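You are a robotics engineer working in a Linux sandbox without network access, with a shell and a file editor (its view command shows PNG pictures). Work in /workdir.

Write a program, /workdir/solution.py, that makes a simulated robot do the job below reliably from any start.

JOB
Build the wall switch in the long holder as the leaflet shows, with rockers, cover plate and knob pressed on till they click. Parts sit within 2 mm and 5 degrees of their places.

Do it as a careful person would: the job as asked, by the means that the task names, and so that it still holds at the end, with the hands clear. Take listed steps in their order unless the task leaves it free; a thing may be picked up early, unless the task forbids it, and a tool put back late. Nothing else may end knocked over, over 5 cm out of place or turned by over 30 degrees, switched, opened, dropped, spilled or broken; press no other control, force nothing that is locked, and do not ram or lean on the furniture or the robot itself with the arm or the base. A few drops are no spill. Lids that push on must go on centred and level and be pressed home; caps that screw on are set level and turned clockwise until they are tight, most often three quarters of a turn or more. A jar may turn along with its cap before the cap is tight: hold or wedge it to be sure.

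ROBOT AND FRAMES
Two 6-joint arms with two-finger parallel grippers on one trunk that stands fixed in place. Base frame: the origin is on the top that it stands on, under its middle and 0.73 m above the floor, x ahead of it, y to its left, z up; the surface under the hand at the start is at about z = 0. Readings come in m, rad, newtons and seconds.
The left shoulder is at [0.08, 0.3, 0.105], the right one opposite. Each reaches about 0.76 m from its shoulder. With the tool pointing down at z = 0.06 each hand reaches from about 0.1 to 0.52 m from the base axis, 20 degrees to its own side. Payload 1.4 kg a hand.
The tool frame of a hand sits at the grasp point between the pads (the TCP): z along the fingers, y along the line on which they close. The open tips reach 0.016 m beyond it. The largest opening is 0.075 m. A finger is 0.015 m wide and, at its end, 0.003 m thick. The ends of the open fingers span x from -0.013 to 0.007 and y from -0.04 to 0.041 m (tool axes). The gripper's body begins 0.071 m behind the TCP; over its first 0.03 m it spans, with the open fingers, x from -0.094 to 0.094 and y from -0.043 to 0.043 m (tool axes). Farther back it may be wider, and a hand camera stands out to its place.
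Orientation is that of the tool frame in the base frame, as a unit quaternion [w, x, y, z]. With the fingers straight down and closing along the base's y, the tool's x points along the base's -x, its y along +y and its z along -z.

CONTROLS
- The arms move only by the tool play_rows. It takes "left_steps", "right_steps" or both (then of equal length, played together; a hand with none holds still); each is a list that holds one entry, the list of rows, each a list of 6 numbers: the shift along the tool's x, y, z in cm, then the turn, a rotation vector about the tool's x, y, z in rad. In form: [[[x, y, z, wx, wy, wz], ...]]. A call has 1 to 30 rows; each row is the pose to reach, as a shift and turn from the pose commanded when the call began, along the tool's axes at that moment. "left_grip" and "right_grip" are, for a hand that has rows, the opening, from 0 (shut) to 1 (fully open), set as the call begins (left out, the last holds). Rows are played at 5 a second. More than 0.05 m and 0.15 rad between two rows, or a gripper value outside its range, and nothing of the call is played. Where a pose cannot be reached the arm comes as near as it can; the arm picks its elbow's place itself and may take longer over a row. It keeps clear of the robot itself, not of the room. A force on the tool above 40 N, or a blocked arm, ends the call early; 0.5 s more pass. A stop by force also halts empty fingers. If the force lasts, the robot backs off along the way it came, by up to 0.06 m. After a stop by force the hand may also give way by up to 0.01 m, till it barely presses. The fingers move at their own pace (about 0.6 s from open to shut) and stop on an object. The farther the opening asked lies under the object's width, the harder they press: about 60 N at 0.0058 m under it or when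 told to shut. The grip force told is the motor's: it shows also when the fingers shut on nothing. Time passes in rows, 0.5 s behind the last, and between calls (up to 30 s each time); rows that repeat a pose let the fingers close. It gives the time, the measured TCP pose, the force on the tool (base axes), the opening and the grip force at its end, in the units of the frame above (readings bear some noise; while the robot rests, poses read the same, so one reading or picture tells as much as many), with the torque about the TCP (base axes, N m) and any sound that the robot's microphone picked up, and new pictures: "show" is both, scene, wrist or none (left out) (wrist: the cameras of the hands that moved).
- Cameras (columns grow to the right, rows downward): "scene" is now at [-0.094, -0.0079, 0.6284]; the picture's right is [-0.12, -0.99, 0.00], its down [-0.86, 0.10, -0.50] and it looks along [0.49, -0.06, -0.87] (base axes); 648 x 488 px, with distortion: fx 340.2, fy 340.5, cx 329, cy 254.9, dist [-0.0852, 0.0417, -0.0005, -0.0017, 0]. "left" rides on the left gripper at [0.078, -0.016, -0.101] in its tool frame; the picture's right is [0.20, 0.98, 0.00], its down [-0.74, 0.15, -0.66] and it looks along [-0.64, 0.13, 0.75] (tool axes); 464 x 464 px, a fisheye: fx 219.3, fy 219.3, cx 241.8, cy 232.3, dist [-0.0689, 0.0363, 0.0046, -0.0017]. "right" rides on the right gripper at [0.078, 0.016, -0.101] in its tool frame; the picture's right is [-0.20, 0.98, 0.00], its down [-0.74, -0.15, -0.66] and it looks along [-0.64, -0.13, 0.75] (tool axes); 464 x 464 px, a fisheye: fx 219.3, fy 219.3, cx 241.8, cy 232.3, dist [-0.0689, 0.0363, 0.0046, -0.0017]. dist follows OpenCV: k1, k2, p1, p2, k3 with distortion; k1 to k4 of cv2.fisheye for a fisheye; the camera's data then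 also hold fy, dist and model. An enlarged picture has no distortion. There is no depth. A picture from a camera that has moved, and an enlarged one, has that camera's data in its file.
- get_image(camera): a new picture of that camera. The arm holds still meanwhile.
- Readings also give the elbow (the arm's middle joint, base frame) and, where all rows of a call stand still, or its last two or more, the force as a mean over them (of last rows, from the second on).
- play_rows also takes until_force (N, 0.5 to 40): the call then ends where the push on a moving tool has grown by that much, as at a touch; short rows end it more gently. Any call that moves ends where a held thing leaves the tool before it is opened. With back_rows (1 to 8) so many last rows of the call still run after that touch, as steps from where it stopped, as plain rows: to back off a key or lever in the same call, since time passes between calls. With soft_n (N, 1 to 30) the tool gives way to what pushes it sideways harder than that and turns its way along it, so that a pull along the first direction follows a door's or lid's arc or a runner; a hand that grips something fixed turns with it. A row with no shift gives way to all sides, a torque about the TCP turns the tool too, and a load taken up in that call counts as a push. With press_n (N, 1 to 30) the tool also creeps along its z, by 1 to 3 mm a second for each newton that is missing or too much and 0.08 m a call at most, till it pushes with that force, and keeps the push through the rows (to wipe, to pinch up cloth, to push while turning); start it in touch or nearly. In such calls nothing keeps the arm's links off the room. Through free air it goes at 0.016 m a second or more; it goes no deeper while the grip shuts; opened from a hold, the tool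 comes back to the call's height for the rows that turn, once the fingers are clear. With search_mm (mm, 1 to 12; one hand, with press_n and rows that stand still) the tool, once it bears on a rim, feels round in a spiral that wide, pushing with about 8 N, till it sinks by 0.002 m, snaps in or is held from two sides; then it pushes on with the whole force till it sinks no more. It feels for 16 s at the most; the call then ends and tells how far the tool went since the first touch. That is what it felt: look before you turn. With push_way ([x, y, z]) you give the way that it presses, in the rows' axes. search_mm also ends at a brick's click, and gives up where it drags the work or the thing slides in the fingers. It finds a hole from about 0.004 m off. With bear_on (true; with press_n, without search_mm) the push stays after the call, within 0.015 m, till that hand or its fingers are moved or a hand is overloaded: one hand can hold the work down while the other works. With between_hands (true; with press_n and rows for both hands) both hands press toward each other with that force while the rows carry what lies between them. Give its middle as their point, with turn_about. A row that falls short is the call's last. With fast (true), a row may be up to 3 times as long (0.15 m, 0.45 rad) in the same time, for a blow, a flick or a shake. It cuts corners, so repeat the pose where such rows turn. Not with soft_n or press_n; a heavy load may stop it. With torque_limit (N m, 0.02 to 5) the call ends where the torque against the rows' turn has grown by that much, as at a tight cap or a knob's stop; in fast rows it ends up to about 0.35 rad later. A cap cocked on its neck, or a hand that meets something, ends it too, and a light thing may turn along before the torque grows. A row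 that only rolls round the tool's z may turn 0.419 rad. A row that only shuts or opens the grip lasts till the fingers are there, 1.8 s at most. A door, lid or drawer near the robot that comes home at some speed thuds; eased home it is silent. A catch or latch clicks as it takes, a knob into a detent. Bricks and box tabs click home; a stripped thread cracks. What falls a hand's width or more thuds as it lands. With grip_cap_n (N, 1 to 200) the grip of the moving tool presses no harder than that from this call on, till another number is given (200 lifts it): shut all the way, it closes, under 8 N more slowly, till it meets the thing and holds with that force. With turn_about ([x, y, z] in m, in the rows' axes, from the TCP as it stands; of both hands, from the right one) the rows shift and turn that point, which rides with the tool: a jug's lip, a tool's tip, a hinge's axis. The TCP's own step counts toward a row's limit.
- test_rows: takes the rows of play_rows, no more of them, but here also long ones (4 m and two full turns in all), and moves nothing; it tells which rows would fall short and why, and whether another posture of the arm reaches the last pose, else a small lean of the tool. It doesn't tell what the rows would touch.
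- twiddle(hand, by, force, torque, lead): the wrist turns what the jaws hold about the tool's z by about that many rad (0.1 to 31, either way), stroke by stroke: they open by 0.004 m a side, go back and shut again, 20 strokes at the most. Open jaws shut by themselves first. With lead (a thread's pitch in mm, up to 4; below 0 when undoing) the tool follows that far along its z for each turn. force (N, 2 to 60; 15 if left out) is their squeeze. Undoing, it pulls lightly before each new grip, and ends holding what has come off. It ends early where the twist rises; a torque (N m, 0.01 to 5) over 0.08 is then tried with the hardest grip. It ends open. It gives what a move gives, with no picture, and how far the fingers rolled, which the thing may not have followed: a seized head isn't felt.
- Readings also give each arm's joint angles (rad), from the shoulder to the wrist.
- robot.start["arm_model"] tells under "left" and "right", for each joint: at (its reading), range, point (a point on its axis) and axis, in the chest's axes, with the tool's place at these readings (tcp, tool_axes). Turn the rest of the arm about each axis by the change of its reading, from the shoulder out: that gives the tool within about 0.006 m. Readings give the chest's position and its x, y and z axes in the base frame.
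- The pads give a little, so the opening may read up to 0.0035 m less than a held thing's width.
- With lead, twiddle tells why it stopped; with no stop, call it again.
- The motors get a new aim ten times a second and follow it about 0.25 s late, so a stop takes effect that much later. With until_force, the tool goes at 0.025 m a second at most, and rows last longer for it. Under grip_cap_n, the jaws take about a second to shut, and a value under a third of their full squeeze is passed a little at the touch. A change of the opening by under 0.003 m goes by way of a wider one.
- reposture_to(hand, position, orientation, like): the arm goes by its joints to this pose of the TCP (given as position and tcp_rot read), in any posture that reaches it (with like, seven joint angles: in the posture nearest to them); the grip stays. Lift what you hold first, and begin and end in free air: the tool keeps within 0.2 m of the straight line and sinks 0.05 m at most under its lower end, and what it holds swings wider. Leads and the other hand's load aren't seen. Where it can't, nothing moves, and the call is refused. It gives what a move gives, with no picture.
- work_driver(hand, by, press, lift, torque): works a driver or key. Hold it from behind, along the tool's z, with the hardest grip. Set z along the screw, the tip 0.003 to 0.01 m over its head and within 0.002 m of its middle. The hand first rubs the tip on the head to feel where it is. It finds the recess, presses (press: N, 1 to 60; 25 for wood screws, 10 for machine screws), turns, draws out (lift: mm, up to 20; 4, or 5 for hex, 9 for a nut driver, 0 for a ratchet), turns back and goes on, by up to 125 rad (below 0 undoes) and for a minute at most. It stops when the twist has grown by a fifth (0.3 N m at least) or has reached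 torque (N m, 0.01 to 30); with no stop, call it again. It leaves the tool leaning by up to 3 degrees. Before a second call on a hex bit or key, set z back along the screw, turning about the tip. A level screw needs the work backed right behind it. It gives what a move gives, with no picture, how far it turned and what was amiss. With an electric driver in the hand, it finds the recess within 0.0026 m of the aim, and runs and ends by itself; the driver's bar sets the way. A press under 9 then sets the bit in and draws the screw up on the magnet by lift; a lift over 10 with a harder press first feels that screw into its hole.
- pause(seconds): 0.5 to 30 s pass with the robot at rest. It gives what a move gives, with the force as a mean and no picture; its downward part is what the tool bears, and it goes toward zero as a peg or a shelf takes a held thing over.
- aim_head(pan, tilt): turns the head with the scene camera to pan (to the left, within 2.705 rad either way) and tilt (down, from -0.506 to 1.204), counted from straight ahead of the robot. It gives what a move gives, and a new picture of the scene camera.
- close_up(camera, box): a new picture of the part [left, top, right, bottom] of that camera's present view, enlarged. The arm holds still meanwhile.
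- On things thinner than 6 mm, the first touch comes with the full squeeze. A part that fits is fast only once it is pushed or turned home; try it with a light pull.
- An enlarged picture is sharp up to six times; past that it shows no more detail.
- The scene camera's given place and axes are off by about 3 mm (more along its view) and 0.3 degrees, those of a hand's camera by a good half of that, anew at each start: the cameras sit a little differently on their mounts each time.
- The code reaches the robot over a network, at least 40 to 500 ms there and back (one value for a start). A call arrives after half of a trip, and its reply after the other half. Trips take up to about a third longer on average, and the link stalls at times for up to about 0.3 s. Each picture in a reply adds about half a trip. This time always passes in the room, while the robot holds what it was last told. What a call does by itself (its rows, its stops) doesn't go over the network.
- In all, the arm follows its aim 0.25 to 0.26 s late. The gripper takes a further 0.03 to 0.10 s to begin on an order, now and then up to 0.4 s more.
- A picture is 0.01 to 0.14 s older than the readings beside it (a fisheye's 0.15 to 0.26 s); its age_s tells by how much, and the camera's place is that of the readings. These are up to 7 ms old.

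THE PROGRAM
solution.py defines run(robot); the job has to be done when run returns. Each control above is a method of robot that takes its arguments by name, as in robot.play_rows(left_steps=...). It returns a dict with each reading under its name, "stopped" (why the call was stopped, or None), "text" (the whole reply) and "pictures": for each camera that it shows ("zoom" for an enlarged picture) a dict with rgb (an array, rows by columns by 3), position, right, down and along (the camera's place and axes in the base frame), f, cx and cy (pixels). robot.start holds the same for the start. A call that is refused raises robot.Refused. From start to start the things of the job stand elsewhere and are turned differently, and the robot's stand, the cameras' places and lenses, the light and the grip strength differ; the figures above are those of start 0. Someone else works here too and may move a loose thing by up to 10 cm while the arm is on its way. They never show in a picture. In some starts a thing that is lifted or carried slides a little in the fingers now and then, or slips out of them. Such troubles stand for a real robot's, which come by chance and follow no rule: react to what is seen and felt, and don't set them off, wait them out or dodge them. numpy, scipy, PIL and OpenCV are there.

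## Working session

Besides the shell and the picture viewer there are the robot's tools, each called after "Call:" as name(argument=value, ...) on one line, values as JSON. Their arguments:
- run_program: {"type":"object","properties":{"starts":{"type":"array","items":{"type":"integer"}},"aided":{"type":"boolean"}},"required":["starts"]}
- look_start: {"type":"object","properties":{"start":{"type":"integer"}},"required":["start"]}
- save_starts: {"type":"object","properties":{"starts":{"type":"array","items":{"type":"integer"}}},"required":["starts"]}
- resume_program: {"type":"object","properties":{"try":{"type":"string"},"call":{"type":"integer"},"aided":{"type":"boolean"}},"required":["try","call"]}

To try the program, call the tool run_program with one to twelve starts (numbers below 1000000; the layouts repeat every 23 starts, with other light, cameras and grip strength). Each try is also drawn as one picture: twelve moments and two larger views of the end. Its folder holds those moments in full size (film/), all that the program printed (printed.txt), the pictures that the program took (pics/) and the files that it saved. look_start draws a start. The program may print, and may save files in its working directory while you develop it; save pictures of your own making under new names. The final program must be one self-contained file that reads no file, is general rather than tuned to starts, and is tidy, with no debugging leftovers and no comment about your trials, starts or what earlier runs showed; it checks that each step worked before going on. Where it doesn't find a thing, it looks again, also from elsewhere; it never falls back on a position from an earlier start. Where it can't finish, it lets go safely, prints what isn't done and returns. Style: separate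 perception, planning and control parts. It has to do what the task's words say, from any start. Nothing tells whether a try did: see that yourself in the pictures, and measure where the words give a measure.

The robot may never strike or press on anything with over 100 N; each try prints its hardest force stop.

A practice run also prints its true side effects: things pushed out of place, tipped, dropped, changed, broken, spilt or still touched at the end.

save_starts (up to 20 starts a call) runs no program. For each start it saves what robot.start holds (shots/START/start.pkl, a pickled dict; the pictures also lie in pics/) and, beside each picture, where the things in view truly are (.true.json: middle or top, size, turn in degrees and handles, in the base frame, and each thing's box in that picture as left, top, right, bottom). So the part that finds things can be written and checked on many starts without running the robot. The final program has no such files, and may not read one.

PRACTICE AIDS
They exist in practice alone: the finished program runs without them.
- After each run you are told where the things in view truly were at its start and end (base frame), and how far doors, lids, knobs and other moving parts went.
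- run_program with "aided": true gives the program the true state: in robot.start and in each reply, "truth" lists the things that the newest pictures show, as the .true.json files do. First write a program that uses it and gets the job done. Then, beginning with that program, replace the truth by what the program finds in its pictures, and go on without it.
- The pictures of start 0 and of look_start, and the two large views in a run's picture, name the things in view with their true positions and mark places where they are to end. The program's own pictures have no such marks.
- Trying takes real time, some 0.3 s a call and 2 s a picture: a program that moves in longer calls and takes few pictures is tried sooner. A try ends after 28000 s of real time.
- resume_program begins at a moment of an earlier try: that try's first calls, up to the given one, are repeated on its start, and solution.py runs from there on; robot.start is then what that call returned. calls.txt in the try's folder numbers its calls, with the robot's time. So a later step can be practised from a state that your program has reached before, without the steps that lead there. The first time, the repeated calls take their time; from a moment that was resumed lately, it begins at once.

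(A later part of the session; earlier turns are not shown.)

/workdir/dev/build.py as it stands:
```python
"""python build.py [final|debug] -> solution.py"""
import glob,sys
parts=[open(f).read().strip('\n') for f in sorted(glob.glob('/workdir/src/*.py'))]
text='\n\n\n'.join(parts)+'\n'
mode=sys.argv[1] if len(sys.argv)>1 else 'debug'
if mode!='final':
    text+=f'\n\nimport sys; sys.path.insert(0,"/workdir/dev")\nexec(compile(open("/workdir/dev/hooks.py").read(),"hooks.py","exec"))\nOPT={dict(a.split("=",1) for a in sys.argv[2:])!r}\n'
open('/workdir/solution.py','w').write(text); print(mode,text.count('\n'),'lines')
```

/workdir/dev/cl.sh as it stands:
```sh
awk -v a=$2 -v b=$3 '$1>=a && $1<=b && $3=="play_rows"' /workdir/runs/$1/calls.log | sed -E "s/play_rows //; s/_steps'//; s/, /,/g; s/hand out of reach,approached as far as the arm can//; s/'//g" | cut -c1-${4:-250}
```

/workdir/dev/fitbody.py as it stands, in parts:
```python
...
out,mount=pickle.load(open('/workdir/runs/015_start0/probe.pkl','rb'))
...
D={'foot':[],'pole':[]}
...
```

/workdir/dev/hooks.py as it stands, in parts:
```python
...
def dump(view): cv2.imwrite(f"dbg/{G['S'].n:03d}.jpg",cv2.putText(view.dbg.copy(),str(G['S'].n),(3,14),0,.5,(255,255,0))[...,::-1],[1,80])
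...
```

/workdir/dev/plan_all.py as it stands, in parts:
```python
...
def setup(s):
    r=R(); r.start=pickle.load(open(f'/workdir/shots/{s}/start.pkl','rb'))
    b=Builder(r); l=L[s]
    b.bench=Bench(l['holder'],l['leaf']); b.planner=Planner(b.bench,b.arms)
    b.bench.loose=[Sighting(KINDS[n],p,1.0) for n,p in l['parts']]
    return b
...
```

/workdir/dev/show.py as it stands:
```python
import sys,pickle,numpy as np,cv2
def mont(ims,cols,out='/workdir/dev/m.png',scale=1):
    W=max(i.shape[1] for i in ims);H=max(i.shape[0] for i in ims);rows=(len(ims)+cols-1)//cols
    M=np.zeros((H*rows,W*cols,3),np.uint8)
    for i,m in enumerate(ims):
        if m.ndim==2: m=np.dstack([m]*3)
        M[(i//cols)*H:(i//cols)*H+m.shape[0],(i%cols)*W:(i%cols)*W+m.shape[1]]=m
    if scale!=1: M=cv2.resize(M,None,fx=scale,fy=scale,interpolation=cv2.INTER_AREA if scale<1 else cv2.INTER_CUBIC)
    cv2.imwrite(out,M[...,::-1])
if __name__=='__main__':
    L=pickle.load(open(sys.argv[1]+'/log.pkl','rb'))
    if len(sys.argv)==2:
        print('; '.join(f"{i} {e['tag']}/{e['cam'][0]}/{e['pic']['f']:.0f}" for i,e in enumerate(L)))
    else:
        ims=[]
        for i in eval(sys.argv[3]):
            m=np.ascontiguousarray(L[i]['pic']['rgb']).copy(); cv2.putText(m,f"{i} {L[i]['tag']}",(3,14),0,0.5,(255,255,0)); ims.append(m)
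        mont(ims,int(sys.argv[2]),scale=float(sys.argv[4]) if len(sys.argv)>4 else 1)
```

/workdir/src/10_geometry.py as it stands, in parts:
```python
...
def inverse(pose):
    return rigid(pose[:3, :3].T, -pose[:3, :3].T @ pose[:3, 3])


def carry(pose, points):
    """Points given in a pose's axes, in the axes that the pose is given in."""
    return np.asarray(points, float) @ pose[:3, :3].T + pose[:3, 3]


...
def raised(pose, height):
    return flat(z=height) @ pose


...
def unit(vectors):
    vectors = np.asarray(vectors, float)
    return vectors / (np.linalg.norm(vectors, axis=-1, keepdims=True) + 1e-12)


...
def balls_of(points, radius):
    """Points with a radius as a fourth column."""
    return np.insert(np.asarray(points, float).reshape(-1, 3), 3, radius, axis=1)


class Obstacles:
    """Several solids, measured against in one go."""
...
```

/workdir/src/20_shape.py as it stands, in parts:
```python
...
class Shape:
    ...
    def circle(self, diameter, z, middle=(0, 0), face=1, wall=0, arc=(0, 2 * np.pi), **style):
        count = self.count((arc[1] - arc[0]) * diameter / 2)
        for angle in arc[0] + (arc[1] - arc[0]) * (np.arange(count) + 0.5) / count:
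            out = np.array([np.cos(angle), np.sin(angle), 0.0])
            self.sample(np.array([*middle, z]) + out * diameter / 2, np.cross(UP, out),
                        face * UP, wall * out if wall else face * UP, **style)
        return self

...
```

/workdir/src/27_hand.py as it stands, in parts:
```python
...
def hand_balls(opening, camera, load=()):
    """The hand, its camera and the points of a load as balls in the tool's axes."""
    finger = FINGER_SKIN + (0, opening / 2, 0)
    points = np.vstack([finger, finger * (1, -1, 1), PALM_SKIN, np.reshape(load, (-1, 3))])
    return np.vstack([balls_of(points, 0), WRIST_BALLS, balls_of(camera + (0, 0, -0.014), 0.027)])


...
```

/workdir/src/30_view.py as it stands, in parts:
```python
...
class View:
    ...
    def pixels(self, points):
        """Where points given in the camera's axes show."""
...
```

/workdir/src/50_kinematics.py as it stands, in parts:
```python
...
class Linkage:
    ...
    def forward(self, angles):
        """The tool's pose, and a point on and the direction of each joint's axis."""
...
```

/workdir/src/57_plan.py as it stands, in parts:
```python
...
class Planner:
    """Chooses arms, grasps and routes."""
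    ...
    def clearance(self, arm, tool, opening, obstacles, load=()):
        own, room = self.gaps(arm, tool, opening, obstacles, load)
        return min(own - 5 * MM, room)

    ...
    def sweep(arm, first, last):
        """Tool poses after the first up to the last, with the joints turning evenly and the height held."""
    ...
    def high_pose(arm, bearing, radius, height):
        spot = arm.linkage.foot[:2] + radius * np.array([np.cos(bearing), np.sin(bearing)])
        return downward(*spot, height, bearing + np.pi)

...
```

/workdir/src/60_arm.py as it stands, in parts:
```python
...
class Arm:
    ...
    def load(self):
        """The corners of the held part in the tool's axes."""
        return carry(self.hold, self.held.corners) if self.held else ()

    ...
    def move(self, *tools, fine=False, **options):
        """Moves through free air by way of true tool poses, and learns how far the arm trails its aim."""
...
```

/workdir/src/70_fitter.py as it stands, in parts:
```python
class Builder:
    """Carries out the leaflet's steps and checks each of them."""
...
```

```bash
cd /workdir && ls runs/016_start39 runs/016_start39/film; ls runs/016_start39/*.png; cat runs/016_start39/film/*.json 2>/dev/null | head -c 600; python - <<'E'
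import pickle
s=pickle.load(open('shots/0/start.pkl','rb'))
print(s.keys()); print(s['arm_model']['left'])
E
```

```text
runs/016_start39:
calls.log
calls.txt
dbg
film
film.png
log.txt
pics
printed.txt
rec.pkl
solution.py
state

runs/016_start39/film:
00_0s.png
01_26s.png
02_50s.png
03_75s.png
04_104s.png
05_133s.png
06_176s.png
07_226s.png
08_288s.png
09_363s.png
10_452s.png
11_556s.png
runs/016_start39/film.png
dict_keys(['stopped', 'text', 'clock', 'left_position', 'left_tcp_rot', 'left_wrist_force', 'left_ft_torque', 'left_grip_width', 'left_gripper_force', 'left_joint angles', 'left_elbow', 'right_position', 'right_tcp_rot', 'right_wrist_force', 'right_ft_torque', 'right_grip_width', 'right_gripper_force', 'right_joint angles', 'right_elbow', 'chest position', 'chest axes', 'head pan, tilt', 'pictures', 'arm_model'])
{'at': [0.00524, 0.43529, 0.0, 1.25489, 1.4488, 1.56608, 0.0096], 'range': [[-2.58309, 3.01942], [-1.53589, 2.05949], [0.0, 0.0], [0.03491, 3.05433], [-1.53589, 1.53589], [0.03491, 3.10669], [-2.05949, 2.05949]], 'point': [[0.06, 0.3, -0.0409], [0.08, 0.2999, 0.0], [0.08, 0.2999, 0.0], [0.1913, 0.2993, 0.2394], [0.4417, 0.298, 0.2698], [0.4814, 0.2978, 0.1959], [0.442, 0.2979, 0.1605]], 'axis': [[0.0, 0.0, -1.0], [0.0052, 1.0, 0.0], [0.0, 0.0, 0.0], [0.0052, 1.0, 0.0], [0.0052, 1.0, 0.0], [1.0, -0.0052, 0.0026], [-0.0025, 0.0047, 1.0]], 'slides': [False, False, False, False, False, False, False], 'tcp': [0.3983, 0.2971, 0.0294], 'tool_axes': [[-1.0, -0.0045, -0.0025], [-0.0045, 1.0, -0.0047], [0.0025, -0.0047, -1.0]]}
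```

View /workdir/runs/016_start39/film.png

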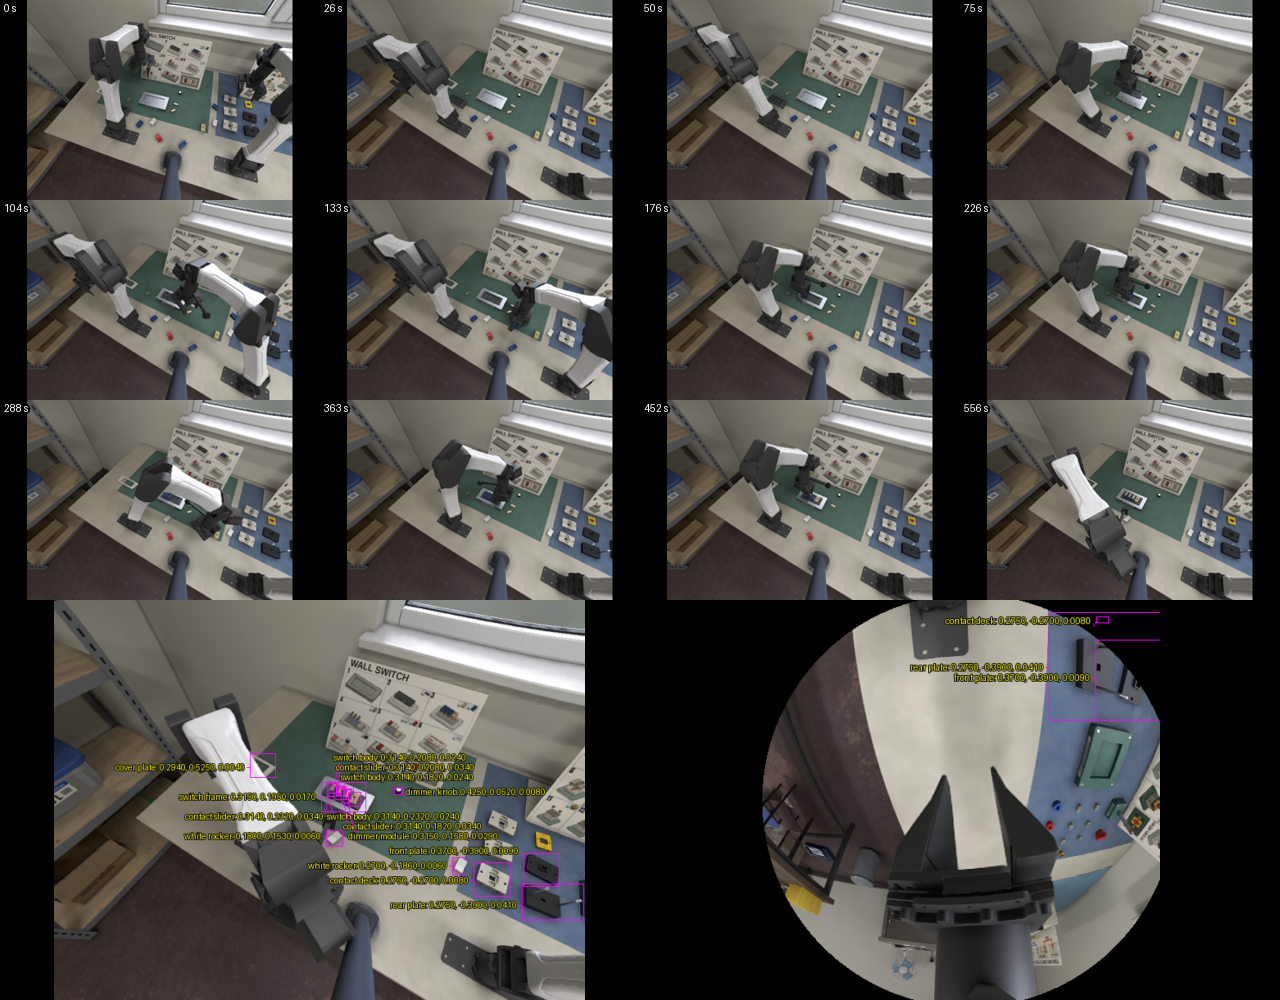

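View /workdir/runs/016_start39/film/11_556s.png

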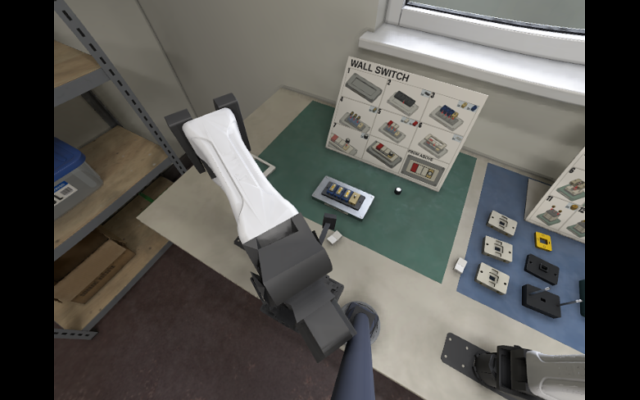

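```bash
cd /workdir && for r in runs/016*; do echo $r $(grep -o "tight route.*" $r/log.txt | awk '{print $3}' | tr '\n' ' '); done; cat src/45_estimate.py; ls runs/016_start39/pics | tail -5; cat dev/lib.py | head -30
```

```text
runs/016_start35 -22 -9 -4 -3 -8 2 -74 -5 -3 -93 -79 -4 -5 -5 -5 -4 -5 -4 -3
runs/016_start36
runs/016_start37
runs/016_start38
runs/016_start39 -0 5 -19 -17 -11 -13 -14 -14 -14 -14 -14 -14 -14 -14 -14 -14
runs/016_start40
runs/016_start41
runs/016_start42
runs/016_start43
runs/016_start44
runs/016_start45 3 2
runs/016_start51 -7
def transfer(pose):
    """The matrix that restates six small offsets, given in a pose's axes, in the axes it is given in."""
    turn = pose[:3, :3]
    return np.block([[turn, np.cross(pose[:3, 3], turn.T).T], [np.zeros((3, 3)), turn]])


def spread_of(shift, height, tilt, yaw):
    """The covariance of a pose with these spreads."""
    return np.diag(np.array([shift, shift, height, tilt, tilt, yaw]) ** 2)


class ReadingError:
    """A Kalman filter for how far a hand truly lies from where its motors read it.

    Each joint has a lasting offset, one that changes with the posture and one that changes
    with every move; a last shift stands for the scene camera's own error.
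    """

    SPREADS = np.concatenate([[0.02, 0.02, 0.03, 0.05, 0.05, 0.05], [0.005, 0.006, 0.008, 0.012, 0.012, 0.012],
                              [0.001, 0.001, 0.001, 0.003, 0.003, 0.004], [0.003, 0.003, 0.002]])
    TRAVELS = np.repeat([np.inf, 1.5, 0.02, np.inf], [6, 6, 6, 3])

    def __init__(self, linkage, angles):
        self.linkage, self.angles = linkage, angles
        self.state = np.zeros(len(self.SPREADS))
        self.covariance = np.diag(self.SPREADS ** 2)
        shift = self.effect(angles)[:3]
        gain = self.covariance @ shift.T @ np.linalg.inv(shift @ self.covariance @ shift.T + np.eye(3) * 0.007 ** 2)
        self.covariance -= gain @ shift @ self.covariance

    def effect(self, angles):
        rates = self.linkage.rates(angles)
        tool = self.linkage.forward(angles)[0]
        return np.hstack([rates, rates, rates, np.vstack([tool[:3, :3].T, np.zeros((3, 3))])])

    def offset(self, angles):
        """The true tool pose's offset from the read one."""
        return self.effect(angles) @ (self.state * self.fading(angles))

    def as_read(self, tool):
        """What the motors will read when the tool truly has this pose."""
        angles = self.linkage.angles_for(nudged(tool, -self.offset(self.angles)))
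        return tool @ inverse(nudged(np.eye(4), self.offset(self.angles if angles is None else angles)))

    def fading(self, angles):
        return np.exp(-np.linalg.norm(angles - self.angles) / self.TRAVELS)

    def follow(self, angles):
        fading = self.fading(angles) * np.exp(-0.003 / self.TRAVELS)
        self.state *= fading
        self.covariance = self.covariance * np.outer(fading, fading) + np.diag(self.SPREADS ** 2 * (1 - fading ** 2))
        self.angles = angles

    def loosen(self):
        """Allows for the give of the joints under a push."""
        self.covariance += np.diag((4 * self.SPREADS * (self.TRAVELS < 0.1)) ** 2)

    def spread_at(self, tool_in_thing):
        """How unsure the hand's pose makes a thing's seen pose, in the thing's axes."""
        effect = transfer(tool_in_thing) @ self.effect(self.angles)
        return effect @ self.covariance @ effect.T

    def correct(self, tool_in_thing, surprise, before, after):
        """Takes in that a thing was seen off by a surprise, whose spread fell from before to after."""
        gain = self.covariance @ (transfer(tool_in_thing) @ self.effect(self.angles)).T @ np.linalg.inv(before)
        self.state -= gain @ surprise
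        self.covariance -= gain @ (before - after) @ gain.T
285_zoom.png
288_zoom.json
288_zoom.png
291_zoom.json
291_zoom.png
"""loads src/*.py into one namespace, plus drawing helpers"""
import glob,pickle,json,sys,time
for _f in sorted(glob.glob('/workdir/src/*.py')):
    exec(compile(open(_f).read(),_f,'exec'))
from show import mont
np.set_printoptions(precision=2, suppress=True, linewidth=200)
def draw(view,shape,pose,screens=(),img=None,col=None,up=1):
    if img is None: img=cv2.resize(view.rgb,None,fx=up,fy=up,interpolation=cv2.INTER_CUBIC)
    t=trace(view,shape,pose,screens)
    if len(t.index)==0: return img
    m,b=match_edges(view,t,1.0)
    for p,bb in zip(t.pixels,b):
        c=col or ((0,255,0) if bb>0.5 else (255,0,255))
        q=(p+0.5)*up-0.5
        cv2.circle(img,(int(round(q[0]*8)),int(round(q[1]*8))),7,c,-1,cv2.LINE_AA,3)
    return img
def label(img,s):
    cv2.putText(img,s,(3,14),0,0.5,(0,0,0),3); cv2.putText(img,s,(3,14),0,0.5,(255,255,0)); return img
def o6(T): 
    o=offset_of(T); return np.r_[o[:3]*1000,o[3:]/DEG]
def rpose(r,h):
    w,x,y,z=r[h+"_tcp_rot"]; return rigid(Rotation.from_quat([x,y,z,w]).as_matrix(),r[h+"_position"])
```

```bash
cd /workdir && cat src/25_kit.py src/40_detect.py
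```

```text
BAY_PITCH = 25.0


def holder_shape():
    size, top = (174.9, 95.1), 15.7
    shape = Shape(2.5).block(size, top, 5.6, 0.2).fill(size, 0, top - 5)
    shape.pocket((127.3, 54.9), top, 11)
    for sx, sy in itertools.product((-1, 1), repeat=2):
        shape.circle(6.8, top + 0.5, (sx * 79.6, sy * 40.6), weight=0.5)
    front = (0, -1, 0)
    label = [(x, -47.6, z) for x, z in ((-40.1, 3.2), (40.1, 3.2), (40.1, 11.9), (-40.1, 11.9))]
    for start, end in zip(label, label[1:] + label[:1]):
        shape.line(start, end, front, front, weight=0.5)
    return shape


def frame_shape():
    shape = Shape(2.0).block((126, 54), 12, 3.3, 0.2).fill((126, 54), 0, 12)
    for bay in range(4):
        shape.pocket((22.75, 40.75), 12, 3, ((bay - 1.5) * BAY_PITCH, 0), floor_weight=0.15)
    for side in (-1, 1):
        shape.circle(4.2, 12, (side * 56, 0))
    return shape


def body_shape():
    shape = Shape(1.0).block((22, 40), 19, 1.5, 0.4).fill((22, 40), 0, 19)
    return shape.pocket((13.8, 28.8), 19, 14, bevel=0.45)


def dimmer_shape():
    shape = Shape(1.0).block((22, 40), 19, 1.5, 0.4).fill((22, 40), 0, 19).fill((6, 6), 19, 29)
    return shape.posts((5.9, 5.9), 19, 27.5, 2.95).circle(5.9, 28.8, wall=1, radius=1.4, weight=0.5)


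def slider_shape():
    shape = Shape(0.8).block((12.9, 28), 10.4, 0.8, 0.25).fill((13, 28), 0, 10.6)
    shape.outline((6.9, 26.1), 10.5)
    for side in (-1, 1):
        shape.circle(4.9, 11, (0, side * 8.45), weight=0.5)
    return shape


def rocker_shape():
    size, half_x, half_y, crest, dip = (23.2, 40), 11.3, 19.75, 12.45, 9.25
    shape = Shape(1.0).posts(size, 0, 8, 1.0).fill(size, 0, 12)
    shape.outline(size, 0, trim=1, face=-1, wall=1, radius=0.4, weight=0.5)
    shape.line((-half_x, 0, dip), (half_x, 0, dip), weight=0.6)
    for sy in (-1, 1):
        slope = (0, sy * (dip - crest), half_y)
        shape.line((-half_x, sy * half_y, crest), (half_x, sy * half_y, crest), slope, (0, sy, 0), radius=0.2)
        for sx in (-1, 1):
            shape.line((sx * half_x, 0, dip), (sx * half_x, sy * half_y, crest), slope, (sx, 0, 0), radius=0.2)
    return shape


def cover_shape():
    shape = Shape(2.0).block((140, 60), 7.5, 5.3, 0.6)
    for side in (-1, 1):
        shape.fill((140, 9), 0, 8, (0, side * 25.5)).fill((20, 42), 0, 8, (side * 60, 0))
    return shape.pocket((100.1, 41.9), 7.5, 0.3, bevel=0.4)


def knob_shape():
    shape = Shape(0.8).posts((21, 21), 0, 11, 10.5).fill((20, 20), 0, 15)
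    shape.circle(21.2, 12.0, wall=1, radius=1.0).circle(15.0, 15.3)
    return shape.circle(20.7, 0, face=-1, wall=1, radius=0.3, weight=0.7)


def leaflet_shape():
    """The leaning board with its grid of steps; the origin is the middle of its lower edge."""
    lean = rigid((60 * DEG, 0, 0), (0, 0, 3))
    face = lean[:3, 2]
    shape = Shape(8.0)
    upright = [((x, 0), (x, 302)) for x in (-210, 210)] + [((x, 9), (x, 271)) for x in (-201, -67, 67, 201)]
    level = [((-210, y), (210, y)) for y in (0, 302)] + [((-201, y), (201, y)) for y in (95.5, 183, 271)]
    for start, end in upright + level:
        shape.line(carry(lean, (*start, 0)), carry(lean, (*end, 0)), face, face)
    profile = ((-3, 0), (-3, 6), (148, 266), (156, 266), (190, 0))
    shape.solids.append(Solid(np.array([(x, y, z) for x in (-210, 210) for y, z in profile]) * MM))
    return shape


@dataclass(frozen=True)
class Tint:
    """The ranges of a colour: the logarithms of red over green and of red over blue, and green itself."""
    red: tuple = (-0.15, 0.22)
    warmth: tuple = (-0.3, 0.5)
    green: tuple = (0, 300)


@dataclass(frozen=True, eq=False)
class Kind:
    """A kind of part.  Its origin is the middle of its underside and it is fitted gripped across its y."""
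    name: str
    shape: Shape
    size_mm: tuple
    face_mm: float          # height of the top face
    patch_mm: tuple         # (x from, x to, y from, y to): where, mirrored, the top shows its colour
    tint: Tint
    tips_mm: float = 0.0    # how high above its underside the fingertips end
    entry_mm: float = 0.0   # how far above its seat it first meets what guides it
    clicks: bool = False
    round: bool = False

    @property
    def size(self):
        return np.array(self.size_mm) * MM

    @property
    def radius(self):
        return np.hypot(*self.size[:2]) / 2

    @property
    def large(self):
        return self.radius > 50 * MM

    @property
    def corners(self):
        return box_corners(self.size * (-0.5, -0.5, 0), self.size * (0.5, 0.5, 1))

    def solids(self, pose):
        return [solid.moved(pose) for solid in self.shape.solids]


GREY, WHITE, DARK = Tint(), Tint(warmth=(-0.18, 0.5), green=(85, 300)), Tint((-0.25, 0.35), (-0.5, 0.7), (0, 150))
BLUE, RED = Tint((-1.5, 0.08), (-3, -0.05)), Tint((0.25, 3), (0.1, 3))
OCHRE, BRASS = Tint((-0.06, 0.45), (0.1, 1.4)), Tint((-0.08, 0.7), (-0.05, 3))

HOLDER = Kind("holder", holder_shape(), (175, 95, 16), 15.7, (0, 70, 32, 44), GREY)
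FRAME = Kind("switch frame", frame_shape(), (126, 54, 12), 12, (0, 58, 22, 25.5), GREY, 6, 5)
BODY = Kind("switch body", body_shape(), (22, 40, 19), 19, (0, 9, 16, 18.5), BLUE, 11, 9)
DIMMER = Kind("dimmer module", dimmer_shape(), (22, 40, 29), 19, (0, 9, 10, 18), OCHRE, 11, 9)
SLIDER = Kind("contact slider", slider_shape(), (13, 28, 11), 10.4, (0, 2, 0, 4.5), BRASS, 5.5, 5)
RED_ROCKER = Kind("red rocker", rocker_shape(), (23.2, 40, 12.4), 11, (0, 9, 3, 17), RED, 3, 6, True)
WHITE_ROCKER = Kind("white rocker", RED_ROCKER.shape, (23.2, 40, 12.4), 11, (0, 9, 3, 17), WHITE, 3, 6, True)
COVER = Kind("cover plate", cover_shape(), (140, 60, 8), 7.5, (53, 66, 0, 26), WHITE, 1.5, 19.5, True)
KNOB = Kind("dimmer knob", knob_shape(), (21, 20.5, 15.3), 13, (6.2, 6.8, 6.2, 6.8), DARK, 4, 9, True, True)
LEAFLET = leaflet_shape()
@dataclass(eq=False)
class Sighting:
    """A part found lying on the bench."""
    kind: Kind
    pose: np.ndarray
    support: float
    failed_grasps: list = field(default_factory=list)


LYING = sureness_of(10 * MM, 2 * MM, 0.5 * DEG, 10 * DEG)


def grounded(view, seen):
    """The level pose on the bench that lies on the line of sight to a pose in the camera's axes."""
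    pose, eye = view.pose @ seen, view.pose[:3, 3]
    return flat(*(eye + (pose[:3, 3] - eye) * eye[2] / (eye[2] - pose[2, 3])), yaw_of(pose))


def colour_at(view, pose, patch_mm, height_mm):
    """Median colour of a level patch, mirrored into all four quarters of a part posed in the camera's axes."""
    xs, ys = (np.outer((-1, 1), np.linspace(*patch_mm[k:k + 2], 4)).ravel() for k in (0, 2))
    points = np.array([(x, y, height_mm) for x in xs for y in ys]) * MM
    return np.median(view.lookup(view.tone, view.pixels(carry(pose, points))[None])[0], axis=0) + 4


def colour_fits(view, kind, pose):
    red, green, blue = colour_at(view, pose, kind.patch_mm, kind.face_mm)
    values = (np.log(red / green), np.log(red / blue), green)
    return all(low <= value <= high for value, (low, high) in zip(values, astuple(kind.tint)))


class TopView:
    """A picture redrawn as seen from straight above, in which top faces keep their outlines."""

    HEIGHT = 13 * MM

    def __init__(self, view, middle, half, cell):
        self.view, self.cell = view, cell
        ticks = np.arange(-half, half, cell)
        grid = np.stack(np.meshgrid(middle[0] + ticks, middle[1] + ticks), axis=-1)
        pixels = view.pixels(carry(inverse(view.pose), np.insert(grid, 2, self.HEIGHT, axis=2)))
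        shown = view.shows(pixels)
        x, y, width, height = cv2.boundingRect(shown.astype(np.uint8))
        crop = np.s_[y:y + max(height, 2), x:x + max(width, 2)]
        self.grid, self.shown = grid[crop], shown[crop]
        per_cell = cell * view.focal[0] / np.linalg.norm(view.pose[:3, 3] - (*middle[:2], 0))
        tone = view.lookup(cv2.GaussianBlur(view.tone, (0, 0), max(0.3, 0.45 * per_cell)), pixels[crop])
        self.matcher = Matcher(edge_field(tone, 0.8) * self.shown, 24)

    def guesses(self, kind, count, least):
        """Level poses at which a kind's top face may lie, the likeliest first."""
        eye, face = self.view.pose[:3, 3], kind.face_mm * MM
        places, directions, weights = kind.shape.seen_from(100 * UP)
        top = (weights > 0.2) & (np.abs(places[:, 2] - face) < 3.5 * MM)
        growth = (eye[2] - self.HEIGHT) / (eye[2] - face)
        yaws = [0.0] if kind.round else np.arange(0, np.pi, 2.2 * self.cell / kind.radius)
        rows, columns = self.shown.shape
        best, best_yaw = np.zeros((rows, columns), np.float32), np.zeros((rows, columns))
        for yaw in yaws:
            turn = flat(yaw=yaw)[:2, :2].T
            scores = self.matcher.scores(places[top, :2] @ turn * growth / self.cell,
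                                         unit(directions[top, 1::-1] * (1, -1)) @ turn, weights[top])
            better = scores[:rows, :columns] > best
            best[better], best_yaw[better] = scores[:rows, :columns][better], yaw
        return [flat(*(eye[:2] + (self.grid[r, c] - eye[:2]) / growth), 0, best_yaw[r, c])
                for _, r, c in peaks_of(best * self.shown, count, 3, least)]


def find_parts(view, kinds, middle, half, screens=(), least=0.7):
    """The parts of these kinds that a picture shows standing on the bench within a square."""
    to_camera = inverse(view.pose)
    tops, found = {}, []
    for kind in kinds:
        cell = 2 * MM if kind.large else 0.9 * MM
        if cell not in tops:
            tops[cell] = TopView(view, middle, half, cell)
        guesses = [to_camera @ guess for guess in tops[cell].guesses(kind, 40, 0.07)]
        for guess in [guess for guess in guesses if colour_fits(view, kind, guess)][:25 if kind.large else 10]:
            blur = max(1.5, 1.2 * cell * view.focal[0] / np.linalg.norm(guess[:3, 3]))
            fit = fit_shape(view, kind.shape, guess, LYING, screens=screens, blurs=np.geomspace(blur, 0.9, 6))
            if fit.support > least and fit.share > 0.75 and colour_fits(view, kind, fit.pose):
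                found.append(Sighting(kind, grounded(view, fit.pose), fit.support * fit.share ** 0.3))
    return distinct(found)


def overlap(first, second):
    """Whether two sightings claim the same spot."""
    return any((np.abs(carry(inverse(a.pose), b.pose[:3, 3])[:2]) < a.kind.size[:2] / 2 + 3 * MM).all()
               for a, b in ((first, second), (second, first)))


def distinct(sightings):
    """Of sightings that claim the same spot, keeps the best."""
    kept = []
    for sighting in sorted(sightings, key=lambda s: -s.support - 4 * s.kind.radius):
        if not any(overlap(sighting, other) for other in kept):
            kept.append(sighting)
    return kept
```

```bash
cd /workdir && cat src/30_view.py | head -70; ls runs/016_start35/pics | grep -v zoom | head -20; bash dev/cl.sh 016_start35 25 45 330
```

```text
# ======================================================================================
# Perception
# ======================================================================================

class View:
    """One picture with its lens and the camera's pose."""

    def __init__(self, picture):
        self.rgb = np.ascontiguousarray(picture["rgb"])
        self.height, self.width = self.rgb.shape[:2]
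        left, _, right = np.linalg.svd(np.array([picture[k] for k in ("right", "down", "along")], float).T)
        self.pose = rigid(left @ right, picture["position"])
        self.focal = np.array([picture["f"], picture.get("fy", picture["f"])], float)
        self.centre = np.array([picture["cx"], picture["cy"]], float)
        self.model = picture.get("model")
        self.dist = picture.get("dist")
        self.tone = cv2.GaussianBlur(self.rgb.astype(np.float32), (0, 0), 0.7)

    def pixels(self, points):
        """Where points given in the camera's axes show."""
        points = np.asarray(points, float)
        side, depth = points[..., :2], points[..., 2:]
        if self.model == "fisheye":
            angle = np.arctan2(np.linalg.norm(side, axis=-1, keepdims=True), depth)
            bend = sum(k * np.minimum(angle, 1.5) ** (2 * n + 2) for n, k in enumerate(self.dist))
            plane = unit(side) * angle * (1 + bend)
        else:
            plane = side / np.maximum(depth, 1e-3)
            if self.dist is not None:
                k1, k2, p1, p2, k3 = self.dist
                x, y = plane[..., :1], plane[..., 1:]
                r2 = np.minimum(x * x + y * y, 4.0)
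                plane = plane * (1 + k1 * r2 + k2 * r2 ** 2 + k3 * r2 ** 3) + np.concatenate(
                    [2 * p1 * x * y + p2 * (r2 + 2 * x * x), p1 * (r2 + 2 * y * y) + 2 * p2 * x * y], -1)
        return plane * self.focal + self.centre

    def shows(self, pixels, border=2.0):
        """Which of these pixel positions lie in the picture."""
        size = np.array([self.width - 1, self.height - 1])
        inside = ((pixels >= border) & (pixels <= size - border)).all(axis=-1)
        if self.model == "fisheye":
            inside &= np.linalg.norm(pixels - self.centre, axis=-1) < self.width / 2 - border
        return inside

    @staticmethod
    def lookup(image, pixels):
        """The image's values at a two-dimensional array of pixel positions."""
        return cv2.remap(image, pixels.astype(np.float32), None, cv2.INTER_LINEAR,
                         borderMode=cv2.BORDER_REPLICATE)

    def edges_across(self, pixels, normals, reach):
        """Offsets and strengths of the edges met along each normal within a reach in pixels."""
        steps = np.arange(-reach - 2, reach + 3)
        line = pixels[:, None] + steps[None, :, None] * normals[:, None]
        aside = 1.5 * (normals[:, ::-1] * (1, -1))[:, None]
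        before, on, after = (self.lookup(self.tone, line + k * aside) for k in (-1, 0, 1))
        profile = (before + on + after) / 3
        slope = np.linalg.norm(profile[:, 2:] - profile[:, :-2], axis=2) / 2
        level = profile[:, 2:-2] + 30
        contrast = np.linalg.norm((profile[:, 3:-1] - profile[:, 1:-3]) / level, axis=2) / 2
        askew = np.linalg.norm((after - before)[:, 2:-2] / level, axis=2) / 3
        low, mid, high = slope[:, :-2], slope[:, 1:-1], slope[:, 2:]
        peak = (mid > low) & (mid >= high) & self.shows(line[:, 2:-2], 1.0)
        offsets = steps[2:-2] + 0.5 * (high - low) / np.maximum(2 * mid - low - high, 1e-6) * peak
        return offsets, np.maximum(contrast - 1.2 * askew - 0.006, 0) * peak


@dataclass
class Trace:
    """The samples of a shape that a view shows."""
000_left.json
000_left.png
000_right.json
000_right.png
000_scene.json
000_scene.png
005_scene.json
005_scene.png
011_scene.json
011_scene.png
014_scene.json
014_scene.png
018_scene.json
018_scene.png
020_scene.json
020_scene.png
023_scene.json
023_scene.png
29 43.2 {right: 22x[35.46,21.43,3.81,-0.01,-0.0,-2.2],right_grip: 1.0} ([0.2428,-0.1108,0.1134],[-2.5,-2.4,-1.3],0.075,[0.798,0.131,0.0,1.73,1.278,1.564,-0.002]) []
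31 48.4 {right: 21x[38.32,-24.2,-4.08,0.02,0.02,2.06],right_grip: 1.0} ([0.1485,-0.554,0.151],[-0.9,1.9,-0.3],0.075,[-1.229,0.159,0.0,1.55,1.431,1.59,0.033]) []
36 58.5 {right: 30x[27.63,16.66,-0.5,0.01,0.03,-2.14],right_grip: 0.93} ([0.2226,-0.2405,0.1522],[1.7,0.4,0.2],0.0699,[0.445,-0.187,0.0,1.892,1.477,1.559,-0.429]) []
37 63.8 {right: 30x[10.93,26.27,1.11,0.04,0.16,-2.46],right_grip: 0.93} ([0.0381,-0.126,0.1538],[6.4,-0.3,-1.4],0.0699,[1.852,-0.176,0.0,1.883,1.522,1.543,-0.812]) ["right : row 23 (row 23: the arm would meet the robots body; short by 0.013 m and 0.087 rad)",the right forearm leant on something,up to 13 N]
38 67.1 {right: 30x[-3.14,9.05,10.6,0.33,-0.13,2.27],right_grip: 0.93} ([0.0381,-0.1262,0.1539],[7.1,-0.8,0.0],0.0699,[1.852,-0.176,0.0,1.883,1.524,1.543,-0.812]) ["right : row 3 (row 3: the arm would meet the robots body; short by 0.007 m and 0.105 rad)",the right forearm leant on something,up to 12 N]
39 76.1 {right: 30x[25.18,6.11,1.67,-0.05,-0.11,2.2]} ([0.2333,-0.2928,0.1498],[-3.1,0.3,-1.1],0.0699,[0.124,-0.173,0.0,1.892,1.471,1.564,-0.361]) [the right forearm leant on something,up to 13 N]
40 82.1 {right: 27x[21.46,-11.68,0.75,-0.01,-0.02,1.89]} ([0.0965,-0.4936,0.1495],[0.1,2.1,-1.2],0.0699,[-1.374,-0.106,0.0,1.831,1.426,1.592,0.031]) []
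41 85.2 {left: 12x[-18.32,-6.57,4.07,-0.0,-0.0,0.17],left_grip: 1.0} ([0.1969,-0.0653,0.11],[-1.7,2.6,-1.0],0.0752,[1.213,0.667,0.0,0.993,1.475,1.573,0.0]) []
43 88.9 {left: 28x[-5.33,-25.69,5.45,0.19,-0.42,1.54],left_grip: 0.93} ([0.0703,-0.164,0.1077],[1.3,-1.5,0.5],0.0699,[1.548,0.752,0.0,0.841,1.335,1.408,-0.661]) [left : row 13 (row 13: the arm would meet the other arm; short by 0.009 m and 0.052 rad)]
44 92.6 {left: 6x[0.0,-0.0,0.0,0.0,0.0,0.0]} ([0.0703,-0.1639,0.1074],[-0.4,-0.2,1.1],0.0699,[1.548,0.754,0.0,0.841,1.335,1.408,-0.661]) []
45 98.9 {right: 30x[22.83,20.47,-0.43,0.02,-0.04,-2.22],right_grip: 0.93} ([0.2711,-0.2886,0.1498],[-0.4,-0.2,0.2],0.0699,[0.141,-0.068,0.0,1.796,1.419,1.593,-0.335]) [right : row 27 (row 27: the arm would meet the other arm; short by 0.014 m and 0.087 rad)]
```

```bash
cd /workdir && cat > dev/ov.py <<'E'
__name__='x'
exec(open('/workdir/dev/plan_all.py').read())
def load(p):
    j=json.load(open(p+'.json')); j['rgb']=cv2.imread(p+'.png')[...,::-1]; return j
print(json.load(open('runs/016_start35/pics/011_scene.json')))
ims=[]
for s in (0,12,16):
    b=setup(s); v=b.rig.lenses['scene']; img=cv2.resize(v.rgb,None,fx=1.5,fy=1.5)
    def ball(c,r,col):
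        p=carry(inverse(v.pose),c); q=v.pixels(p); rr=np.linalg.norm(v.pixels(p+unit(np.cross(p,(0,1,0)))*r)-q)
        cv2.circle(img,tuple((q*1.5).astype(int)),int(rr*1.5),col,1,cv2.LINE_AA)
    for arm in b.arms:
        tool,J,A=arm.linkage.forward(arm.angles)
        ball(J[4]+0.02*A[4],0.045,(255,0,0)); ball(J[3],0.05,(0,255,0))
    for t in np.linspace(0,0.7,6): ball(np.array([0.005,0,0])*(1-t)+t*np.array([-.17,0,.6]),0.03,(255,255,0))
    ims.append(img)
cv2.imwrite('dev/m.png',np.vstack([np.hstack(ims[:2]),np.hstack([ims[2],ims[2]*0])])[...,::-1])
E
python dev/ov.py
```

```text
{'position': [-0.1069, -0.0352, 0.6258], 'right': [-0.5517, -0.834, 0.0], 'down': [-0.7397, 0.4893, -0.462], 'along': [0.3854, -0.2549, -0.8869], 'f': 368.5, 'cx': 329.0, 'cy': 254.9, 'fy': 368.8, 'dist': [-0.0852, 0.0417, -0.0005, -0.0017, 0], 'model': 'radial', 'age_s': 0.048}
```

View /workdir/dev/m.png

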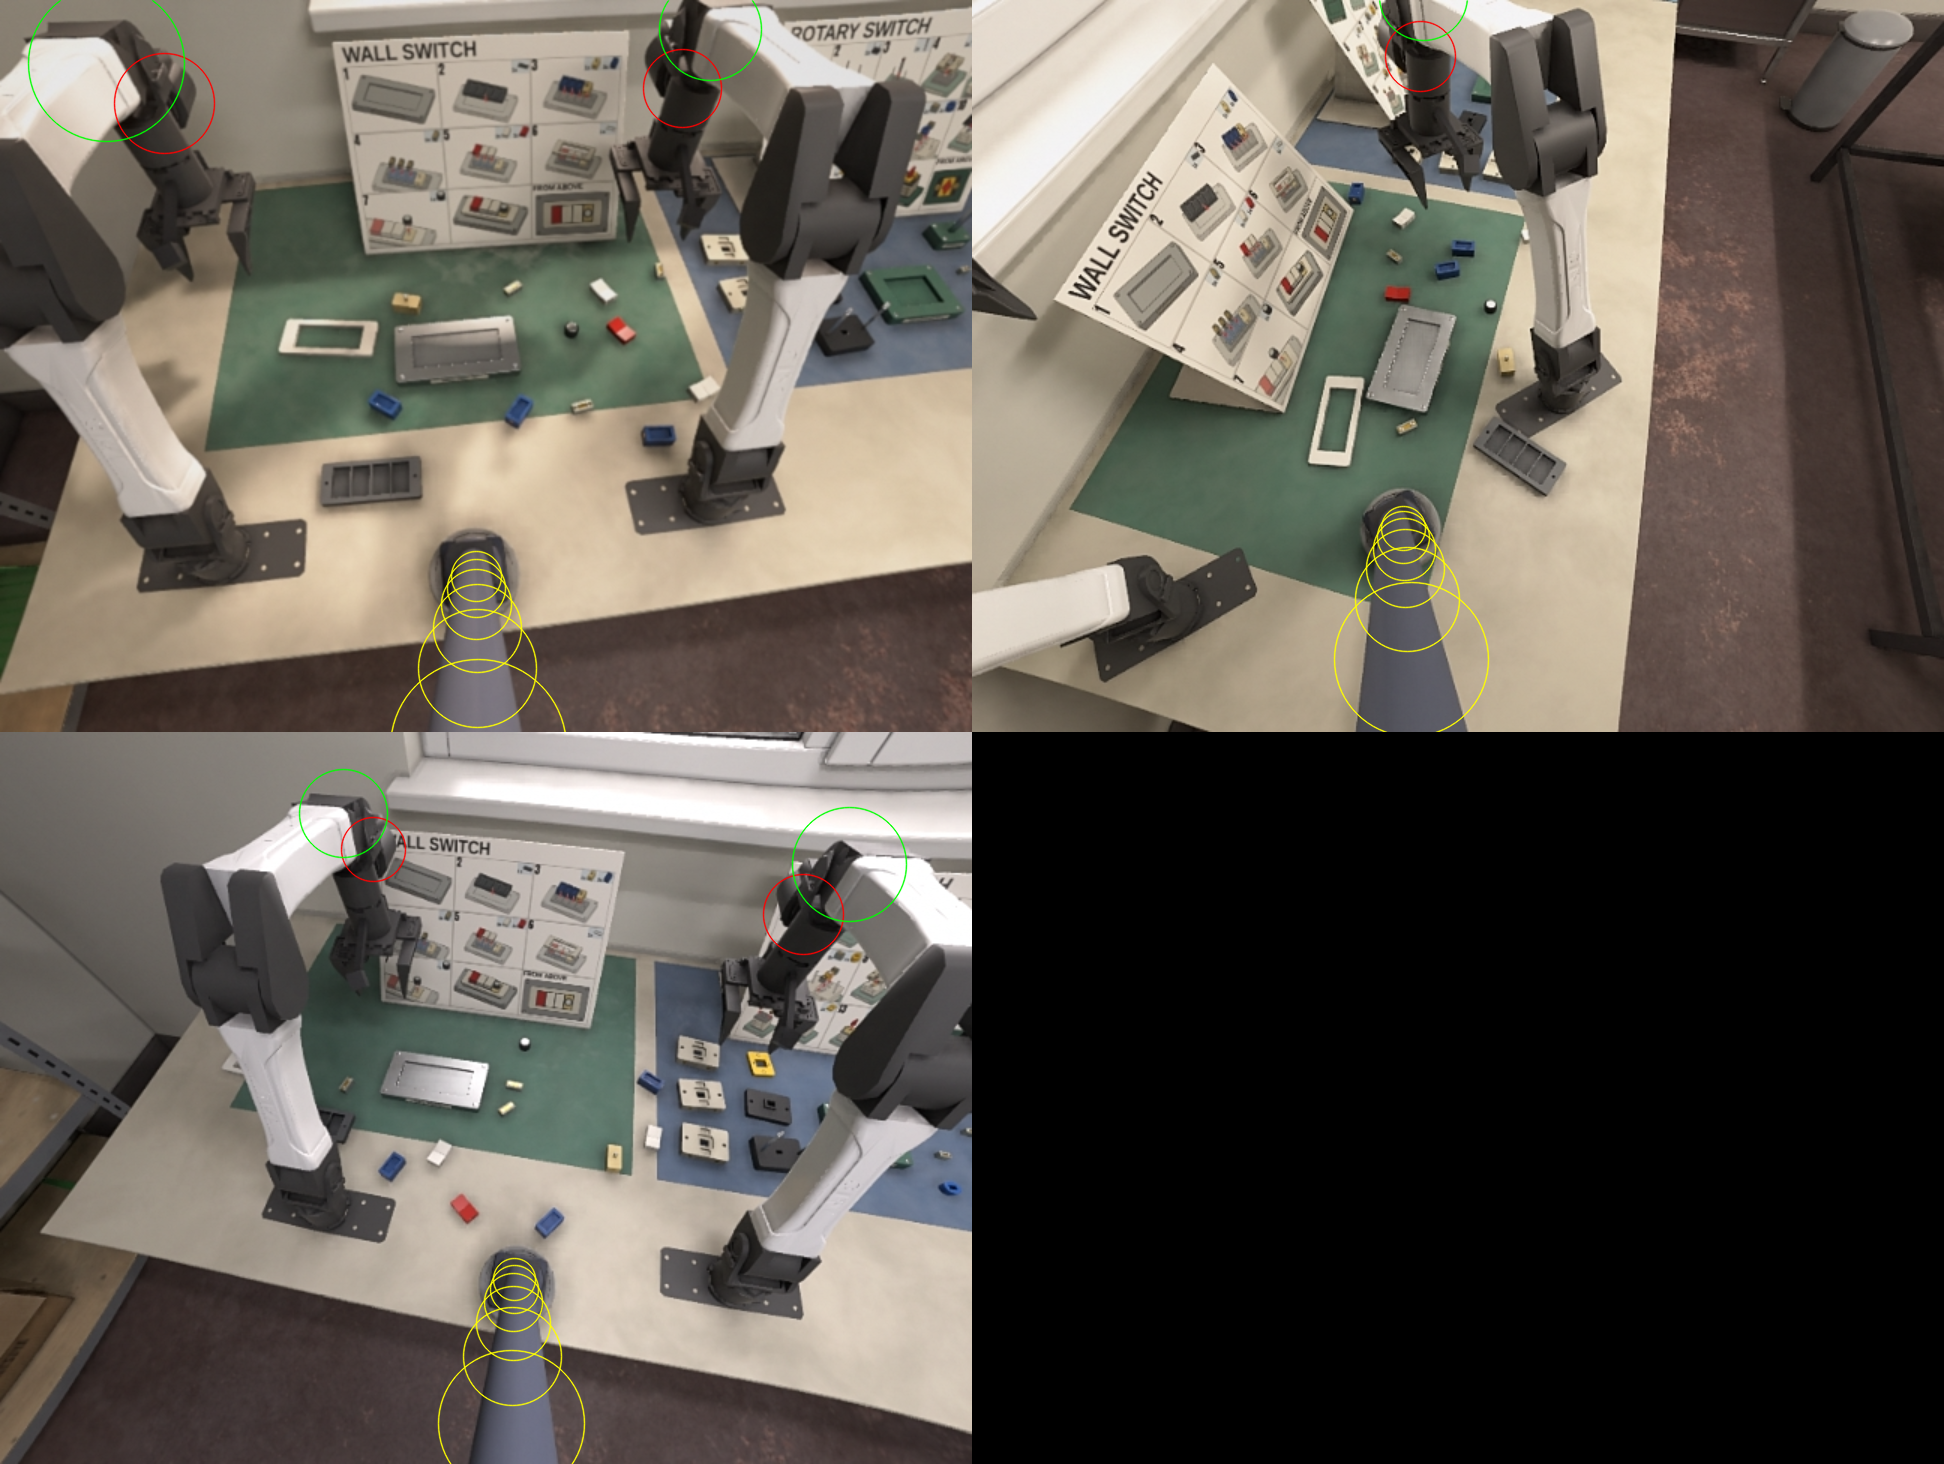

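```bash
cd /workdir && cat > dev/pole2.py <<'E'
import sys; sys.argv=sys.argv[:1]
exec(open('/workdir/dev/fitbody.py').read())
P=b.planner
def parts(arm,q,op):
    tool,J,A=arm.linkage.forward(q)
    hand=hand_balls(op,arm.mount[:3,3]); hand[:,:3]=carry(tool,hand[:,:3])
    motor=balls_of([J[4]+0.02*A[4]],0.045)
    fore=balls_of(np.linspace(J[2],J[3],5),0.05)
    return np.array([[Obstacles([s]).clearance(x) for s in P.POLE] for x in (hand,motor,fore)]).ravel()*1000,(J[4]+0.02*A[4])*1000
for a,q in ((1,[1.852,-0.176,1.883,1.522,1.543,-0.812]),(0,[1.923,-0.208,1.916,1.522,1.573,-1.262]),(0,[1.953,-0.213,1.92,1.51,1.59,-1.244]),(0,[1.948,-0.377,2.435,1.145,1.581,-1.33])):
    print(*(x.round() for x in parts(b.arms[a],np.array(q),0.056)))
R=np.array([np.r_[hit,np.concatenate(parts(arm,q,op))] for hit,op,p,q,J in D['pole']])
H=R[R[:,0]>0]
print(len(H)); 
print('old',np.percentile(H[:,[1,2,3,7,8,9]].min(1),[0,5,25,50,75,95,100]))
print('new',np.percentile(H[:,1:10].min(1),[0,5,25,50,75,95,100]))
m=H[:,4:7].min(1)<H[:,1:4].min(1)
print(H[m].round().astype(int))
print(H[H[:,1:10].min(1)>12].round().astype(int))
E
python dev/pole2.py
```

```text
[108.   8.  46. 238.  18. 156. 294.  40. 207.] [ -6. -72. 316.]
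[ 99.  28.  41. 232. -15. 150. 293.  31. 205.] [-33.  47. 310.]
[100.  29.  41. 233. -21. 151. 293.  27. 205.] [-40.  50. 311.]
[ 60.  63.  54. 133.  22.  51. 206.  68. 124.] [-22.  93. 211.]
147
old [-24.77 -17.85 -11.15  -8.01  -4.29   0.27   2.73]
new [-24.77 -17.85 -11.15  -8.01  -4.29   0.27   2.73]
[]
[]
```

```bash
cd /workdir && cat > dev/p_pole.py <<'E'
def _run(robot):
    b=Builder(robot); rng=np.random.default_rng(1); out=[]
    L,R=b.arms
    R.move(*Planner.sweep(R,R.tool,Planner.high_pose(R,0.0,0.18,0.15)))
    K=L.linkage
    for eye,at in (((0.2,0.25,0.3),(-0.05,0,0.25)),((0.3,0.1,0.3),(0.28,-0.3,0.28))):
        best=None
        for k in range(30000):
            q=rng.uniform(K.limits[:,0]+.1,K.limits[:,1]-.1); q[0]=rng.uniform(-.3,.6); q[1]=rng.uniform(-.5,1); q[2]=rng.uniform(.8,2.3)
            t=K.forward(q)[0]; c=t@L.mount
            s=np.linalg.norm(c[:3,3]-eye)*3+np.linalg.norm(c[:3,2]-unit(np.array(at)-c[:3,3]))
            if best is None or s<best[0]: best=(s,q,t)
        print(best[:2])
        L.move(*Planner.sweep(L,L.tool,raised(L.tool,max(0,0.2-L.tool[2,3]))))
        L.move(*Planner.sweep(L,L.tool,best[2]))
        robot.pause(seconds=1)
        r=robot.get_image(camera='left'); out.append((r['pictures']['left'],dict((k,v) for k,v in b.rig.readings.items() if k!='pictures')))
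    pickle.dump(out,open('pole.pkl','wb'))
E
python dev/build.py debug patch=/workdir/dev/p_pole.py
```

```text
debug 1906 lines
```

Call:
run_program(starts=[0])

```text
start 0: the program ran to its end; ended at 28 s after 10 calls; force stops 0; side effects: none; picture: runs/017_start0/film.png
truly, at the start (base frame, m): switch frame middle [0.132, 0.119, 0.006], turned -91.0 degrees; switch body middle [0.206, -0.08, 0.01], turned -129.0 degrees; contact slider middle [0.205, -0.167, 0.006], turned 99.0 degrees; switch body middle [0.237, 0.099, 0.01], turned 144.0 degrees; contact slider middle [0.431, -0.345, 0.006], turned 171.0 degrees; switch body middle [0.148, -0.259, 0.01], turned -5.0 degrees; contact slider middle [0.422, -0.102, 0.006], turned -59.0 degrees; dimmer module middle [0.408, 0.064, 0.015], turned 163.0 degrees; red rocker middle [0.323, -0.252, 0.006], turned 119.0 degrees; white rocker middle [0.399, -0.242, 0.006], turned 116.0 degrees; white rocker middle [0.211, -0.345, 0.006], turned 20.0 degrees; cover plate middle [0.363, 0.182, 0.004], turned 81.0 degrees; dimmer knob middle [0.332, -0.178, 0.008], turned 77.0 degrees; contact deck middle [0.37, -0.47, 0.008], turned -85.0 degrees; contact deck middle [0.465, -0.47, 0.008], turned -96.0 degrees; contact deck middle [0.275, -0.47, 0.008], turned -93.0 degrees
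truly, at the end (base frame, m): switch frame middle [0.132, 0.119, 0.006], turned -91.0 degrees; switch body middle [0.206, -0.08, 0.01], turned -129.0 degrees; contact slider middle [0.205, -0.167, 0.006], turned 99.0 degrees; switch body middle [0.237, 0.099, 0.01], turned 144.0 degrees; contact slider middle [0.431, -0.345, 0.006], turned 171.0 degrees; switch body middle [0.148, -0.259, 0.01], turned -5.0 degrees; contact slider middle [0.422, -0.102, 0.006], turned -59.0 degrees; dimmer module middle [0.408, 0.064, 0.015], turned 163.0 degrees; red rocker middle [0.323, -0.252, 0.006], turned 119.0 degrees; white rocker middle [0.399, -0.242, 0.006], turned 116.0 degrees; white rocker middle [0.211, -0.345, 0.006], turned 20.0 degrees; cover plate middle [0.363, 0.182, 0.004], turned 81.0 degrees; dimmer knob middle [0.332, -0.178, 0.008], turned 77.0 degrees; contact deck middle [0.275, -0.47, 0.008], turned -93.0 degrees; contact deck middle [0.37, -0.47, 0.008], turned -85.0 degrees; contact deck middle [0.465, -0.47, 0.008], turned -96.0 degrees
(np.float64(0.9507625593425151), array([ 0.18, -0.43,  1.69,  1.4 ,  0.36, -1.87]))
(np.float64(0.3727261073192256), array([ 0.48,  0.23,  1.43,  1.31,  0.44, -0.92]))
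```

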